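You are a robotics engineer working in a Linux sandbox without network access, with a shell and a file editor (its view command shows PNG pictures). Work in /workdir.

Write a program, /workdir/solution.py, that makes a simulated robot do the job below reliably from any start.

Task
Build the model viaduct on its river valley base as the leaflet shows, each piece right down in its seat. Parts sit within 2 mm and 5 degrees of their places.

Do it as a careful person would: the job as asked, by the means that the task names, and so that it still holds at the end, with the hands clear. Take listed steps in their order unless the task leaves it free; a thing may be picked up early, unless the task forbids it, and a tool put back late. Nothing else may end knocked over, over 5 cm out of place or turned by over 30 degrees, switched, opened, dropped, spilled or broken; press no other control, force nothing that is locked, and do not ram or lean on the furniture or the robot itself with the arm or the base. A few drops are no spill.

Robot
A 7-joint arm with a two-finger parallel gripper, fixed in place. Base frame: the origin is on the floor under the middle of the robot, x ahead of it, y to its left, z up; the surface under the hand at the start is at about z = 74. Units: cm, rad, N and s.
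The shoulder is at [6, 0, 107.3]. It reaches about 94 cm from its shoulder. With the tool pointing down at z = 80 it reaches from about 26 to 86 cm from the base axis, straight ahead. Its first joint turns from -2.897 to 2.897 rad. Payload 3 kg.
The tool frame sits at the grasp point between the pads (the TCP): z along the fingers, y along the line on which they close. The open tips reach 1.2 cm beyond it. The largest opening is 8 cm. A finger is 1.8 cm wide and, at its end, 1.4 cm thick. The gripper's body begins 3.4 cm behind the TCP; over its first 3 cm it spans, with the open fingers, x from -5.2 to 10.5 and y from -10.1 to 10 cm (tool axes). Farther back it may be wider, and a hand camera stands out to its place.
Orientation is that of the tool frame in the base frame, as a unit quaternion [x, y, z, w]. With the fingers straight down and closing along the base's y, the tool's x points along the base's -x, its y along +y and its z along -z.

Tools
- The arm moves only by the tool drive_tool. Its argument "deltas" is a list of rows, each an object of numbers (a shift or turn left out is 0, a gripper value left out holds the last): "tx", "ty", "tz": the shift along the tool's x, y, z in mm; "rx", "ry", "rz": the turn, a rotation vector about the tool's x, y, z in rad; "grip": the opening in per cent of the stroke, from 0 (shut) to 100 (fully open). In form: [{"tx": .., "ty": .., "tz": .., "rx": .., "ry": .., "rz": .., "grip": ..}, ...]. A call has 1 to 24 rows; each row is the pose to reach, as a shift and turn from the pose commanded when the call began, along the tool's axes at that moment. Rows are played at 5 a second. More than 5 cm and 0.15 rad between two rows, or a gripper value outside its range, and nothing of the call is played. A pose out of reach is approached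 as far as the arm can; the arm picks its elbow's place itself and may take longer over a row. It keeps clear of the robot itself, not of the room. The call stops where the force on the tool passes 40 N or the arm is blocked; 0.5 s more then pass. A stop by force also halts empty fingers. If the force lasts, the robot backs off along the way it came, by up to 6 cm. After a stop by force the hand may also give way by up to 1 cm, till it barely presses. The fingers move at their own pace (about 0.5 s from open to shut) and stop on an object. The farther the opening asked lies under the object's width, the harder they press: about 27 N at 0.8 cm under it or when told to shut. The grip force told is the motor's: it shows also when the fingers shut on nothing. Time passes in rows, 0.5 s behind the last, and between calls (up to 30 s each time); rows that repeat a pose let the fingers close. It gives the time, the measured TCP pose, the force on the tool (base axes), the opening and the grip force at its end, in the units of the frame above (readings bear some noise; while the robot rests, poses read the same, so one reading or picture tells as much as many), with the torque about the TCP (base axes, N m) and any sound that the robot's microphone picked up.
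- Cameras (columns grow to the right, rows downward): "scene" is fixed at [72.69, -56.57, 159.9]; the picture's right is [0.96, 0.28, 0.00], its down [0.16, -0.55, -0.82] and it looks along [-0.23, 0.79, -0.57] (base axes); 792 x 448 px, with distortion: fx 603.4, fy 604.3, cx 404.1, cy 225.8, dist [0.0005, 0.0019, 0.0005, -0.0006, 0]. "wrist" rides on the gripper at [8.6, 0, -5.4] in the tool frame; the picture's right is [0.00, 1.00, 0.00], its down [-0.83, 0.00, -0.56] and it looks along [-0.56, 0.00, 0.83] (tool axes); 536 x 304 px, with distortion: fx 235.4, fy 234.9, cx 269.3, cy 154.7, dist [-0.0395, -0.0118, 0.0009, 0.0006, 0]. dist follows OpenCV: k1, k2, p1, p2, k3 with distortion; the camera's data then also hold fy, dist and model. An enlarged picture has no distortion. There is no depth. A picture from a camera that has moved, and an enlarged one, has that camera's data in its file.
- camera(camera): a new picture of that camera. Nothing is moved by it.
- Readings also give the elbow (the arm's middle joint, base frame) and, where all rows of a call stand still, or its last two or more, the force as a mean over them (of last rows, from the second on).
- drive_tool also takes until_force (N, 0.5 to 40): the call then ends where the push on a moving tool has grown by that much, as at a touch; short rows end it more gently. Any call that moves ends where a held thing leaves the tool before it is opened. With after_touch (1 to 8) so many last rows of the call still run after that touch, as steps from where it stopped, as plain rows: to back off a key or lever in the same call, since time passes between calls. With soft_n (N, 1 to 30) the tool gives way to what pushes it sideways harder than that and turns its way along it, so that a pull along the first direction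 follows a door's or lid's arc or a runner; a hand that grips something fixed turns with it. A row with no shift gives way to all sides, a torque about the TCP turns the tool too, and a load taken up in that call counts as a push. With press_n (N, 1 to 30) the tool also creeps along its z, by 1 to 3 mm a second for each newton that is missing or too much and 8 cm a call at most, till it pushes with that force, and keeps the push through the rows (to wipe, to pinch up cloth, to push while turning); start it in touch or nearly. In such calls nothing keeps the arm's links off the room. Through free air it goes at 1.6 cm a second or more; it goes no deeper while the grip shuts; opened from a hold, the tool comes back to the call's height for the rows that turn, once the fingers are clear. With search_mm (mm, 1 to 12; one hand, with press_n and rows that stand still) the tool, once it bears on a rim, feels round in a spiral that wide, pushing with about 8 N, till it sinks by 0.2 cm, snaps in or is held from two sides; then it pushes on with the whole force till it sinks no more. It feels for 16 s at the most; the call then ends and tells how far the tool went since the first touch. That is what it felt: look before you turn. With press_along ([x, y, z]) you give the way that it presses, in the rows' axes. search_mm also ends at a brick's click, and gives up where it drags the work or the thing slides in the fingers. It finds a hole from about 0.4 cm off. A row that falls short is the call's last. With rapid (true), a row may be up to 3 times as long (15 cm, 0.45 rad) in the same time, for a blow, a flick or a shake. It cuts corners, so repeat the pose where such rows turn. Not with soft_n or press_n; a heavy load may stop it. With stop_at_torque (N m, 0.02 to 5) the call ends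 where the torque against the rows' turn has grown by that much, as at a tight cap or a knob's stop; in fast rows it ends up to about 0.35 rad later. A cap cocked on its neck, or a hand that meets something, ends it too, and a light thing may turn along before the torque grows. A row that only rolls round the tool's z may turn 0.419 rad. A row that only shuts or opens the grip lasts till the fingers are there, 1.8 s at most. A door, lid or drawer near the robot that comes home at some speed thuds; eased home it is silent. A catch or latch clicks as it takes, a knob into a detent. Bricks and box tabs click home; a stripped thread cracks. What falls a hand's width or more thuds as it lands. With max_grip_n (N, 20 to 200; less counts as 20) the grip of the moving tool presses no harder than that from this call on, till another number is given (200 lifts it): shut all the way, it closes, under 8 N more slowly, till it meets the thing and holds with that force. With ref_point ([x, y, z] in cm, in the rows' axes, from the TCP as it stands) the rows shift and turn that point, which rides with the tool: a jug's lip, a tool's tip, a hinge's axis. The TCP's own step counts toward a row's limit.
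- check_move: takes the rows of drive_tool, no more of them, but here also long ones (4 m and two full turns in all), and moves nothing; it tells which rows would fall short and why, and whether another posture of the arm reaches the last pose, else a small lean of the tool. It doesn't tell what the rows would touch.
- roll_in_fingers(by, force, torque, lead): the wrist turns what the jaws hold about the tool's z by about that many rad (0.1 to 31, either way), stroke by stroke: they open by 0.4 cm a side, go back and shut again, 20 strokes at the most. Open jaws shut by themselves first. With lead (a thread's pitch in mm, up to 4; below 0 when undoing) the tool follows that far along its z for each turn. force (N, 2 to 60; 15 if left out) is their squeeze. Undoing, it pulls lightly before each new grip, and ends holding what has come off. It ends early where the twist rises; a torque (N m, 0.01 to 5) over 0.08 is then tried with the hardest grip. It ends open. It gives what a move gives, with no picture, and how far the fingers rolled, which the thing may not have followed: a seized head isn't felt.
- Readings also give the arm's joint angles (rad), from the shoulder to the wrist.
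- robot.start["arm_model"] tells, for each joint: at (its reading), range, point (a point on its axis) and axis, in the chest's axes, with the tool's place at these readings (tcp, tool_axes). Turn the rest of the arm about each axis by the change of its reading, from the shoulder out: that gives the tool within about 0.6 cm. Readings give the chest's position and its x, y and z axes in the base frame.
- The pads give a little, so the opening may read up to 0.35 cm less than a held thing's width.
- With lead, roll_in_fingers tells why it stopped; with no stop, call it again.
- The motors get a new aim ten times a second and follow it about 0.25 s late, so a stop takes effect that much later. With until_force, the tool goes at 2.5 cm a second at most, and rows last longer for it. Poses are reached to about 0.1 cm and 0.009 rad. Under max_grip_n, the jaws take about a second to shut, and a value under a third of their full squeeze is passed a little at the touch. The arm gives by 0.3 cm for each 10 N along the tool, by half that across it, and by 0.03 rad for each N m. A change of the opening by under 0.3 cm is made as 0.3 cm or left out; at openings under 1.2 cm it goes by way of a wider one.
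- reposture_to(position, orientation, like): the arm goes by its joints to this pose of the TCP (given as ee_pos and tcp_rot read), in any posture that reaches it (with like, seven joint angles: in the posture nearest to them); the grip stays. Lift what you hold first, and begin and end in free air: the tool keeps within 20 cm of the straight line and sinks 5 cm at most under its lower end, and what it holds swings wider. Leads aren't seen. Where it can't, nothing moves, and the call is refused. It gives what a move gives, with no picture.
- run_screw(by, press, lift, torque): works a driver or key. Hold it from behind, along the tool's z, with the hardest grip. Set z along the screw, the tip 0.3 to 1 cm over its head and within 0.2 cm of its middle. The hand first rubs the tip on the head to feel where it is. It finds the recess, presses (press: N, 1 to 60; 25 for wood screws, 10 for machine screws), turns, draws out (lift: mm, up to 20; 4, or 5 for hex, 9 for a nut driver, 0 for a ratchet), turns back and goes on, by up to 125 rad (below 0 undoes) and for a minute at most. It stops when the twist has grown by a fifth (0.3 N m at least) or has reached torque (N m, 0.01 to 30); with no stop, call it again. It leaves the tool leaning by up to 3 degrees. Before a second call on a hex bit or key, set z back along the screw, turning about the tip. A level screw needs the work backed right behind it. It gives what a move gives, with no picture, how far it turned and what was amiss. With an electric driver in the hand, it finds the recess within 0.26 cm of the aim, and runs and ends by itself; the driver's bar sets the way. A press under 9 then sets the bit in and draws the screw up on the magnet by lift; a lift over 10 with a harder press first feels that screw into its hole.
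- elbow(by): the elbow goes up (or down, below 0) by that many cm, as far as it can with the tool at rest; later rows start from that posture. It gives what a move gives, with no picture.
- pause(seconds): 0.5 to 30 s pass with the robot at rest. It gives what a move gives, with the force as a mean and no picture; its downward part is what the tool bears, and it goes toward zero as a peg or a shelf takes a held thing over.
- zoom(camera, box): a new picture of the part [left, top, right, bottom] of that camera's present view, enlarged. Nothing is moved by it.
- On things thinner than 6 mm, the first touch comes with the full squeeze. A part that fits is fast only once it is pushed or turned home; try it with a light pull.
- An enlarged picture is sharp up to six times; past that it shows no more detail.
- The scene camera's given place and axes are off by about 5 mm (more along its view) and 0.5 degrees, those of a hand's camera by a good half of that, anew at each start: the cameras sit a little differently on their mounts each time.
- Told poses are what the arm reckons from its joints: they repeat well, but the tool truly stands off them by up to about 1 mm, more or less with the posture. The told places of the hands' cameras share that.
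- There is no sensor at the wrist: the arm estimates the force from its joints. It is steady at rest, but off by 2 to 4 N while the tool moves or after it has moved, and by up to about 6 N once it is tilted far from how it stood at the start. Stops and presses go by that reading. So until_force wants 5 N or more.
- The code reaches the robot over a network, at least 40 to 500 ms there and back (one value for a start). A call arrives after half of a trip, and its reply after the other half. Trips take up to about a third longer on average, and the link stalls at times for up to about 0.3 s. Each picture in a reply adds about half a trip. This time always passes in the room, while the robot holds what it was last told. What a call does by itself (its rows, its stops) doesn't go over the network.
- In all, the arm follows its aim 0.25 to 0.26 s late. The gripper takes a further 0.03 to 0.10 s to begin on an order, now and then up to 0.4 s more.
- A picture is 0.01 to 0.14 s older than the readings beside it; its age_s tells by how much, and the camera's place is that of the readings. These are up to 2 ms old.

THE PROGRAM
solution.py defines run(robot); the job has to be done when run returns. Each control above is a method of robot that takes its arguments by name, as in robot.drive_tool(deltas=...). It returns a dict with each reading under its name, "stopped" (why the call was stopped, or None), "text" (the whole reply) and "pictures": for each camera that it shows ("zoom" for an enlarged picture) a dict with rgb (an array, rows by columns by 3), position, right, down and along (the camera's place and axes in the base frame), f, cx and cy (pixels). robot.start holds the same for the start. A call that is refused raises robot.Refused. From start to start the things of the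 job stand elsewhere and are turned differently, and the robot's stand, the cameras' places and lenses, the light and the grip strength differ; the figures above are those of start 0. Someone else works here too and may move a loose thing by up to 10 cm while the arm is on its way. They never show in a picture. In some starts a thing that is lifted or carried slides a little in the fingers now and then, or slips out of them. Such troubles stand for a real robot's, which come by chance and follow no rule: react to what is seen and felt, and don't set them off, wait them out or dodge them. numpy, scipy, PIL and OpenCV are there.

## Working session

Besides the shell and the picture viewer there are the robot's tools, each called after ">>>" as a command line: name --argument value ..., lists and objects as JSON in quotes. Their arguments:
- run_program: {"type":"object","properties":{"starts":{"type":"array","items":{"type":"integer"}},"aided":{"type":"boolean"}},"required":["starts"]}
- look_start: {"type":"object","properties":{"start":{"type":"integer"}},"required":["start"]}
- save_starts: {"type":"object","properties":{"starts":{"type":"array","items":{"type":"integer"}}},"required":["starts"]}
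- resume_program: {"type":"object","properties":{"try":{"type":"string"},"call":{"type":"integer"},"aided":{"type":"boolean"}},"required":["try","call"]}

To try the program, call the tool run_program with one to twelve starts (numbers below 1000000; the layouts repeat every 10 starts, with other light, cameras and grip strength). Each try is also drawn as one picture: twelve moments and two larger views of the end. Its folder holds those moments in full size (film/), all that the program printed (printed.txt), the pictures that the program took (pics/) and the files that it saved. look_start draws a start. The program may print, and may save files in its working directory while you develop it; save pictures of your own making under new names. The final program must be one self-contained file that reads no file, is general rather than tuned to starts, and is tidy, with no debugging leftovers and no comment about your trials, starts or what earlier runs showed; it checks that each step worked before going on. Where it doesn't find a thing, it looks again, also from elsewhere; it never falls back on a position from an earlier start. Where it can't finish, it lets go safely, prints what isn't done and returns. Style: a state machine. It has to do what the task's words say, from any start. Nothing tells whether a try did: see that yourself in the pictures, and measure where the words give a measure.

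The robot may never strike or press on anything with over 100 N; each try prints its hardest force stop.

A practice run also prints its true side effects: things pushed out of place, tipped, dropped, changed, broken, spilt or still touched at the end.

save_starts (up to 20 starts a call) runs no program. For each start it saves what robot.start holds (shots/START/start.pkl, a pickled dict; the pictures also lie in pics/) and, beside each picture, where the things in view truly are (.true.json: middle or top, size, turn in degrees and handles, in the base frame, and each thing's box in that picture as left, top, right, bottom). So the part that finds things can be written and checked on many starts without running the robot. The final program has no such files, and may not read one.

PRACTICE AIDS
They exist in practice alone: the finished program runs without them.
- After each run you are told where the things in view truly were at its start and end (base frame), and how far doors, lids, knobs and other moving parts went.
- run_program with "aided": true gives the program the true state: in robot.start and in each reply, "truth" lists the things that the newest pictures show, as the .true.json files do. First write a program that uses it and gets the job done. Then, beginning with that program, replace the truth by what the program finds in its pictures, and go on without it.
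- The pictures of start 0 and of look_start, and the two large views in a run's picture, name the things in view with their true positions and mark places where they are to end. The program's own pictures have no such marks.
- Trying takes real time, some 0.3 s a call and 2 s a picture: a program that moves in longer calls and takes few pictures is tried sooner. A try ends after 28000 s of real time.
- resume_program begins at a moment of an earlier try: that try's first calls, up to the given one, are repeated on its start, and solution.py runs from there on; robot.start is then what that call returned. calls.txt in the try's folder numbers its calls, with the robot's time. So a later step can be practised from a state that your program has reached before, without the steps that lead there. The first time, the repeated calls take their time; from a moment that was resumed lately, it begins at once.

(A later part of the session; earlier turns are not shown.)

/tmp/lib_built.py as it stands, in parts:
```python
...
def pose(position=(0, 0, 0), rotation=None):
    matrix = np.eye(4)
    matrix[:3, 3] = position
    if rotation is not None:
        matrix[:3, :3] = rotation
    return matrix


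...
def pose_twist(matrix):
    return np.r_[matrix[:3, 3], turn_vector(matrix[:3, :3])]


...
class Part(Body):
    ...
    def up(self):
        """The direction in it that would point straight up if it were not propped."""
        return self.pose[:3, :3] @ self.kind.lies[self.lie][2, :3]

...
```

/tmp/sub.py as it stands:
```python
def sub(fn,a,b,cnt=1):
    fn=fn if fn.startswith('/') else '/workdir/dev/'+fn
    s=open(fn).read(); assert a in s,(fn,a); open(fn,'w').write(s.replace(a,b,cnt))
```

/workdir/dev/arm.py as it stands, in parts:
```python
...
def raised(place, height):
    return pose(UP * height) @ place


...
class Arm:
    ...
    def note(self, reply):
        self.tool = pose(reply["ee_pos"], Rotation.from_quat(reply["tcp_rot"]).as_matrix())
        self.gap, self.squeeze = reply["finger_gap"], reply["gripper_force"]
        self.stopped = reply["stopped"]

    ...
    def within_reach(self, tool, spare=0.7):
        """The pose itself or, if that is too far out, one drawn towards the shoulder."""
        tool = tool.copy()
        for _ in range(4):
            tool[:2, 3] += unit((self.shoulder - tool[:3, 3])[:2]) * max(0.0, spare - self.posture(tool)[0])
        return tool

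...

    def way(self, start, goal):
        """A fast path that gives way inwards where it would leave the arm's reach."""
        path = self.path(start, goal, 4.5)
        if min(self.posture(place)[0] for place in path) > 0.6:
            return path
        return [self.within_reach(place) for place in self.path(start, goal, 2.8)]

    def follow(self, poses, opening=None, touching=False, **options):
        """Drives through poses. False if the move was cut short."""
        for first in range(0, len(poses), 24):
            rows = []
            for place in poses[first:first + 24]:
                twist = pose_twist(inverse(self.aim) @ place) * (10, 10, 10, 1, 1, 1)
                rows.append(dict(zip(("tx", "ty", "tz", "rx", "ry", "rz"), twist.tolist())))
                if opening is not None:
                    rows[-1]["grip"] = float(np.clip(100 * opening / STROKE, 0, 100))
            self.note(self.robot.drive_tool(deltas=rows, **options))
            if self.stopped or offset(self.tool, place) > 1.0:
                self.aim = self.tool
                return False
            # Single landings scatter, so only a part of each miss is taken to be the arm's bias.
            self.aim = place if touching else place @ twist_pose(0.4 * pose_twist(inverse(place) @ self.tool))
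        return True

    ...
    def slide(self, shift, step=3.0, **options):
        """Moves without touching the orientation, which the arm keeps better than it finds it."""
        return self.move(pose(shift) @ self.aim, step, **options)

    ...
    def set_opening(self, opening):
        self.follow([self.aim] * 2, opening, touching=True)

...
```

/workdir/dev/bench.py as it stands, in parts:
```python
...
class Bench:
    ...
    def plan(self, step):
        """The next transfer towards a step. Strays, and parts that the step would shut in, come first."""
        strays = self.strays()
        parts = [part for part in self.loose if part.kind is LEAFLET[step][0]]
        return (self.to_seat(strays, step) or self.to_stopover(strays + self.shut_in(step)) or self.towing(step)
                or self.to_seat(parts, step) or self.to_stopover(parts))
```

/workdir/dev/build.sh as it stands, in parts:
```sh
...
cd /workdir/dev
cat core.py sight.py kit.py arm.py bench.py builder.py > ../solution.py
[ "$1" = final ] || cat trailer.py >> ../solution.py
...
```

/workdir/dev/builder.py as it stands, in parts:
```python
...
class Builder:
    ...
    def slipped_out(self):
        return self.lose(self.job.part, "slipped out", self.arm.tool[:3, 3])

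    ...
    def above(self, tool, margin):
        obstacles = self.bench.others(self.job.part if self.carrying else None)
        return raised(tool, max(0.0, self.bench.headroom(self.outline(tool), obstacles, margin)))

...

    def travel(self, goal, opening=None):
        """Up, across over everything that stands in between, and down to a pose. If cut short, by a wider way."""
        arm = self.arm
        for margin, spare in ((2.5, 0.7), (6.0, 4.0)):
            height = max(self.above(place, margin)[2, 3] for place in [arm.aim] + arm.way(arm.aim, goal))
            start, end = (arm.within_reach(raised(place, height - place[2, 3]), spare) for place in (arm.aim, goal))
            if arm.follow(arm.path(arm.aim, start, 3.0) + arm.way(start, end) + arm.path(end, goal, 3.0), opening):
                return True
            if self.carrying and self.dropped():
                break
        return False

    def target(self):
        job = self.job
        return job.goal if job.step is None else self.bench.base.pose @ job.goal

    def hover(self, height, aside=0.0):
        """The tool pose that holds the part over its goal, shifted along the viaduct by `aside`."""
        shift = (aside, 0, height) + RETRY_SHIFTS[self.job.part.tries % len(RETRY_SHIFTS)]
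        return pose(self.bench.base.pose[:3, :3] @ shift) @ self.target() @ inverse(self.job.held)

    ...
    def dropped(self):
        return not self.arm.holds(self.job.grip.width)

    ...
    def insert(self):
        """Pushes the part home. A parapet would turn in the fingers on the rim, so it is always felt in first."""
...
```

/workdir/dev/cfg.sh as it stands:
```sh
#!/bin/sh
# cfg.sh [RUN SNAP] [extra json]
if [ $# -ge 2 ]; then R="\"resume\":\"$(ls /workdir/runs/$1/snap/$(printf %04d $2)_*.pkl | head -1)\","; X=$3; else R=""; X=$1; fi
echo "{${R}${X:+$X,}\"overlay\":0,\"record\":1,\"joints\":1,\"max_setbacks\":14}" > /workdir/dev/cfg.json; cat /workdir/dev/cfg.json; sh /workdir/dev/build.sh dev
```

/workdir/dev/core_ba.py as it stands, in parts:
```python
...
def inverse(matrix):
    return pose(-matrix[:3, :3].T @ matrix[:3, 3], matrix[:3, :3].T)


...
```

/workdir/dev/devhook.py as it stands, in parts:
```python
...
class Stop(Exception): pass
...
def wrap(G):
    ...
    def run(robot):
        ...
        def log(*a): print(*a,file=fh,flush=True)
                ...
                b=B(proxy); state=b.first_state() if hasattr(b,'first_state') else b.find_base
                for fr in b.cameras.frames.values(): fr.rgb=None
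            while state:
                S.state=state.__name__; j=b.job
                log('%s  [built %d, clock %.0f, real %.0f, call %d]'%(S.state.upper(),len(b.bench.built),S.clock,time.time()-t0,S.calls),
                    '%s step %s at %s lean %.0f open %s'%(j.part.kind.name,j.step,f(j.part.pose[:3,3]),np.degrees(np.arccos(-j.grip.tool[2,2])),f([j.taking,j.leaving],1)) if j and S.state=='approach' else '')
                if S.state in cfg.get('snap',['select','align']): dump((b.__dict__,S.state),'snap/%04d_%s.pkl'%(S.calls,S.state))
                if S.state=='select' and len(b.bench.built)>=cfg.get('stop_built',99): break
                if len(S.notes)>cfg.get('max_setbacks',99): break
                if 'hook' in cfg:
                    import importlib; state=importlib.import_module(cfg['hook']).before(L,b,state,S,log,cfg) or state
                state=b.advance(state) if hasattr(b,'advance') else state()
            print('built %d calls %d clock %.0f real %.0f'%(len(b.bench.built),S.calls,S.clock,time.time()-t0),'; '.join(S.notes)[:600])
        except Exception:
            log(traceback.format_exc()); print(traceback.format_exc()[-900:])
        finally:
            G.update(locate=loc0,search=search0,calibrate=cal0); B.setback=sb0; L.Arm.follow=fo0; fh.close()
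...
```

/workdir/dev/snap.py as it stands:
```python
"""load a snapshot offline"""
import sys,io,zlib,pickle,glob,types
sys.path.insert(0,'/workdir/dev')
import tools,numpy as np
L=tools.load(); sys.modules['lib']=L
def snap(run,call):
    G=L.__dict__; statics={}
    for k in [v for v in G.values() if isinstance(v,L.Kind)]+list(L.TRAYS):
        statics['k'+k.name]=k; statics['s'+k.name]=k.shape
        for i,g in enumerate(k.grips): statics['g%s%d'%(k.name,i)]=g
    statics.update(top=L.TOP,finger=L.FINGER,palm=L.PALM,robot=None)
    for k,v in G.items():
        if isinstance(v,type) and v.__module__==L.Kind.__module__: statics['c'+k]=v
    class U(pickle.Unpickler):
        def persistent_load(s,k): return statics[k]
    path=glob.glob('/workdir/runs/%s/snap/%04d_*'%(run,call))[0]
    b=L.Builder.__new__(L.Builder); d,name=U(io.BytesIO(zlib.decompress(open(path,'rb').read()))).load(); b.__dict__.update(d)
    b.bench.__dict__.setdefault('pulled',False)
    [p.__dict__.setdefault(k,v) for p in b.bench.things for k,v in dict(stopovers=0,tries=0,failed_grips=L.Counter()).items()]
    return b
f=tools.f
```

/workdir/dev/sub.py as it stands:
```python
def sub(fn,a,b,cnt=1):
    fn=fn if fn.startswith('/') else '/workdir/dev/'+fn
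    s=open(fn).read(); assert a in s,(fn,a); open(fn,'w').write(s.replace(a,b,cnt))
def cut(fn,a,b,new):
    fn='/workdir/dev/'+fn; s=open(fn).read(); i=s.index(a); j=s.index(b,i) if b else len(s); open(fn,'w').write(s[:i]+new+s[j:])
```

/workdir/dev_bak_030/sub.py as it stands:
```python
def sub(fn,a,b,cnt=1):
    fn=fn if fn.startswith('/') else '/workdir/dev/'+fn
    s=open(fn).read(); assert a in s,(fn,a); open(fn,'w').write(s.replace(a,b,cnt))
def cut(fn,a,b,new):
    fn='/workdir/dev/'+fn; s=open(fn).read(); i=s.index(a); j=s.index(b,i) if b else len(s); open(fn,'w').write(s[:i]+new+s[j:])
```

View /workdir/runs/039_start70/film.png

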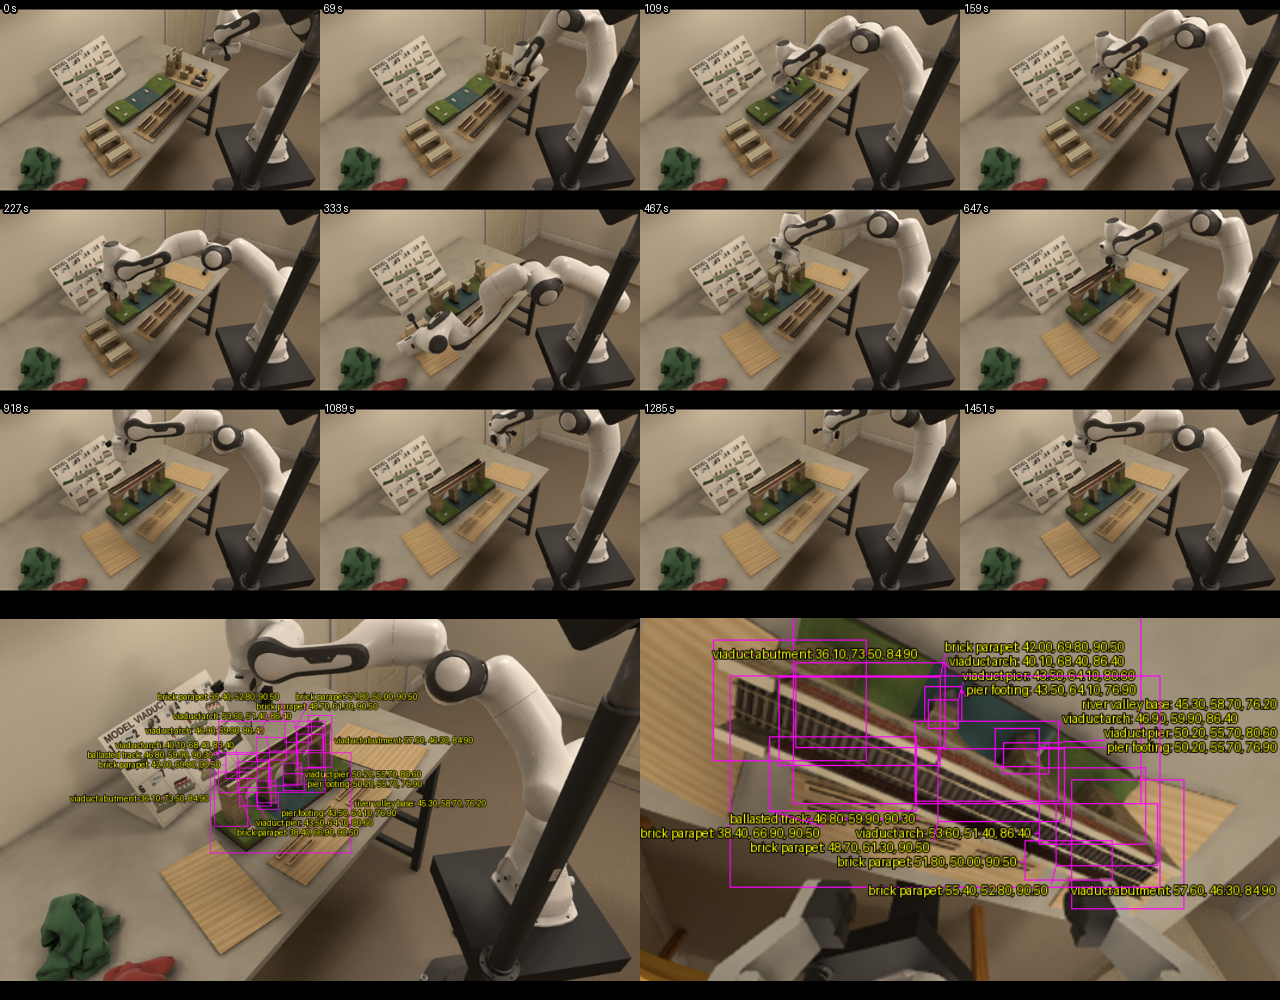

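```bash
cd /workdir; mkdir -p dev_bak_039; cp dev/*.py dev_bak_039/; grep -n "\.way(" dev/*.py; cat dev/hk_drop.py; python3 - <<'E'
import sys; sys.path.insert(0,'dev')
from sub import sub,cut
cut('arm.py','    def way(self','    def follow(','''    def way(self, start, goal, clear, slope, spare):
        """A fast path that rises and sinks once, at a slope, so as to keep over the height that `clear` asks of each
        pose. It gives way inwards where it would leave the arm's reach."""
        for step in (4.5, 3.8, 2.8, 1.6):
            path = [start] + self.path(start, goal, step)
            needed, rows = grey_dilation([clear(place) for place in path], 3), np.arange(len(path))
            needed = np.minimum(np.maximum.accumulate(needed), np.maximum.accumulate(needed[::-1])[::-1])
            heights = (needed - slope * step * np.abs(rows[:, None] - rows)).max(axis=1)
            path = [self.within_reach(raised(place, height - place[2, 3]), spare)
                    for place, height in zip(path, heights)]
            if np.linalg.norm(np.diff(path, axis=0)[:, :3, 3], axis=1).max() < 4.8:
                break
        return self.path(start, path[0], 3.0) + path[1:] + self.path(path[-1], goal, 3.0)

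''')
cut('builder.py','    def travel(self','    def target(','''    def travel(self, goal, opening=None):
        """Goes to a pose over everything in between, and by a wider way if cut short.

        The empty hand stays high, since things may have been moved; a load is lifted no higher than it has to be."""
        arm = self.arm
        for margin, spare in ((2.5, 0.7), (6.0, 4.0)):
            way = arm.way(arm.aim, goal, lambda place: self.above(place, margin)[2, 3], 0.7 * self.carrying, spare)
            if arm.follow(way, opening):
                return True
            if self.carrying and self.dropped():
                break
        return False

''')
E
cat > dev/hk_stress.py <<'E'
"""dev-only: lets go of loads at random moments of the carry, to practise the recovery"""
import numpy as np, os, re
def before(L,b,state,S,log,cfg):
    if not hasattr(S,'rng'):
        seed=int(re.findall(r'\d+',os.getcwd())[-1])*1000+cfg.get('seed',0)
        S.rng=np.random.default_rng(seed); S.drops=0; S.done=set()
        steps=cfg.get('steps',list(range(17))); 
        S.steps=set(S.rng.choice(steps,min(len(steps),cfg.get('count',2)),replace=False).tolist()); log('STRESS steps',S.steps)
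    if S.state!='carry' or b.job.step not in S.steps: return None
    S.steps.discard(b.job.step)
    def carry():
        arm=b.arm; arm.slide(L.UP*1.5,0.7)
        way=arm.way(arm.aim,b.above(b.hover(0),1.0),lambda p:b.above(p,2.5)[2,3],0.7,0.7)
        k=int(S.rng.integers(1,max(2,min(22,int(len(way)*cfg.get('upto',0.8))))))
        rows=[]
        for i,p in enumerate(way[:k+2]):
            tw=L.pose_twist(L.inverse(arm.aim)@p)*(10,10,10,1,1,1); rows.append(dict(zip(("tx","ty","tz","rx","ry","rz"),tw.tolist())))
            if i>=k: rows[-1]['grip']=min(100,100*(b.job.grip.width+0.8)/8)
        arm.note(arm.robot.drive_tool(deltas=rows)); arm.aim=arm.tool; arm.set_opening(0)
        log('DROPPED',b.job.part.kind.name,'row',k,'of',len(way),np.round(arm.tool[:3,3],1)); S.notes.append('(drop %d/%d z%.0f)'%(k,len(way),arm.tool[2,3]))
        return b.slipped_out() if b.dropped() else b.carry
    carry.__name__='carry'
    return carry
E
cat > /tmp/t.py <<'E'
import sys; sys.path.insert(0,'/workdir/dev')
from snap import *
import glob,os,time
for p in sorted(glob.glob('/workdir/runs/039_start72/snap/*select*')):
    c=int(os.path.basename(p)[:4]); b=snap('039_start72',c); B=b.bench
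    if B.next_step is None: break
    b.job=B.plan(B.next_step)
    if not b.job: continue
    b.carrying=True; b.arm.gap=b.job.grip.width; b.arm.aim=L.raised(b.job.part.pose@b.job.grip.tool,1.5); t=time.time()
    w=b.arm.way(b.arm.aim,b.above(b.hover(0),1.0),lambda p:b.above(p,2.5)[2,3],0.7,0.7)
    print(b.job.part.kind.name,b.job.step,'%.1fs'%(time.time()-t),f([(x@b.job.held)[2,3]-74 for x in w],0))
E
python3 /tmp/t.py
```

```text
dev/builder.py:95:            height = max(self.above(place, margin)[2, 3] for place in [arm.aim] + arm.way(arm.aim, goal))
dev/builder.py:97:            if arm.follow(arm.path(arm.aim, start, 3.0) + arm.way(start, end) + arm.path(end, goal, 3.0), opening):
"""dev-only: lets a carried part fall on purpose, to practise the recovery"""
import numpy as np
from tools import f
done=set()
def before(L,b,state,S,log,cfg):
    if state.__name__=='select' and cfg.get('log_loose',1):
        log('   LOOSE',' '.join('%s%s lie%d up%.0f'%(p.kind.name[:5],f(p.middle,1),p.lie,np.degrees(np.arccos(min(1,p.up[2])))) for p in b.bench.loose if p.lie or p.stopovers or p.up[2]<.9997))
    if state.__name__!='carry' or b.job.step is None: return
    d=cfg['drops'].get(str(b.job.step))
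    if not d or b.job.step in done: return
    done.add(b.job.step); arm=b.arm
    rise,ahead,tilt=d
    arm.slide(L.UP*1.5,0.7)
    way=L.unit((b.hover(0)-arm.aim)[:3,3]*(1,1,0))
    goal=L.pose(L.UP*(rise-1.5)+way*ahead)@arm.aim@L.pose(rotation=L.turn((np.radians(tilt),0,0)))
    arm.move(goal,2.0)
    log('   DROP at',f(arm.tool[:3,3]))
    arm.follow([L.raised(arm.aim,1.0),L.raised(arm.aim,2.0)],b.job.grip.width+1.0)
    return b.slipped_out
pier footing 0 0.1s [4 6 6 6 6 6 7 7 7 7 7 7 7 7 7 5]
pier footing 1 0.1s [4 6 8 9 9 9 9 9 10 13 13 13 13 10 7 7 7 7 5]
pier 2 0.1s [4 6 8 10 10 10 10 10 10 10 10 8 7 7 7 7 7 7 5]
pier 3 0.1s [4 6 9 11 12 15 18 18 18 18 18 15 12 10 8 7 7 7 5]
abutment 4 0.0s [4 6 8 11 14 16 18 18 18 18 18 18 15 11 10 7 5]
arch None 0.2s [3 4 5 5 7 7 7 7 7 7 7 7 7 7 7 7 9 12 12 12 12 12 12 12 12 12 12 12 12 9 8 8 8 8 8 8 8 8 8 8 8 8 8 8 8 6 4 2]
abutment 5 0.2s [4 6 8 11 14 18 21 21 21 21 21 21 21 21 21 21 21 21 18 14 12 12 12 12 12 12 12 12 12 12 12 9 7 7 7 5]
arch 6 0.1s [3 5 7 10 10 13 15 18 21 21 21 21 21 21 21 19]
arch 7 0.2s [3 3 3 5 8 11 11 12 16 18 21 21 21 21 21 21 21 21 21 21 21 21 21 21 21 21 21 21 21 21 21 21 21 19]
arch 8 0.2s [3 4 4 4 6 6 6 6 6 7 7 8 11 14 18 21 21 21 21 21 21 18 18 18 18 18 18 18 18 18 18 18 18 17]
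track 9 0.1s [4 6 6 8 11 13 15 18 21 21 21 21 21 19]
parapet 10 0.0s [4 7 8 11 14 15 18 21 21 21 21 21 20]
parapet 11 0.1s [4 6 9 12 12 12 13 13 13 13 13 16 19 20 20 20 20 20 20 20 20 20 20 20 20 20 21 21 21 21 21 21 21 20]
parapet 12 0.0s [5 7 10 13 14 17 20 20 21 21 21 20]
parapet 13 0.0s [4 6 9 11 12 13 13 14 16 19 21 21 21 20]
parapet 14 0.0s [4 7 8 11 15 15 15 18 21 21 21 20]
parapet 15 0.1s [5 7 9 12 14 14 14 14 14 14 14 14 14 14 15 18 21 21 21 21 21 21 21 21 21 21 21 21 21 21 21 21 21 21 21 20]
hut 16 0.1s [3 3 3 4 4 5 5 6 6 7 8 8 9 9 10 10 12 13 13 13 11]
hut 16 0.1s [3 3 3 4 4 5 5 6 6 7 8 8 9 9 10 10 12 13 13 13 11]
```

```bash
cd /workdir; python3 - <<'E'
import sys; sys.path.insert(0,'dev')
from sub import sub
sub('devhook.py',"                if len(S.notes)>cfg.get('max_setbacks',99): break\n","                if len(S.notes)>cfg.get('max_setbacks',99): break\n                if cfg.get('stop_stuck') and S.notes and 'can be taken' in S.notes[-1]: break\n                if S.state=='select' and any(p.lie or p.up[2]<.9997 for p in b.bench.loose): log('   LOOSE',' '.join('%s%s lie%d up%.0f'%(p.kind.name[:7],f(p.middle,1),p.lie,np.degrees(np.arccos(min(1,p.up[2])))) for p in b.bench.loose if p.lie or p.up[2]<.9997))\n")
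E
sh dev/cfg.sh '"hook":"hk_stress","count":3,"stop_stuck":1,"steps":[0,1,2,3,4,5,6,7,8,9,10,13,16]'
```

```text
{"hook":"hk_stress","count":3,"stop_stuck":1,"steps":[0,1,2,3,4,5,6,7,8,9,10,13,16],"overlay":0,"record":1,"joints":1,"max_setbacks":14}
1950 ../solution.py
```

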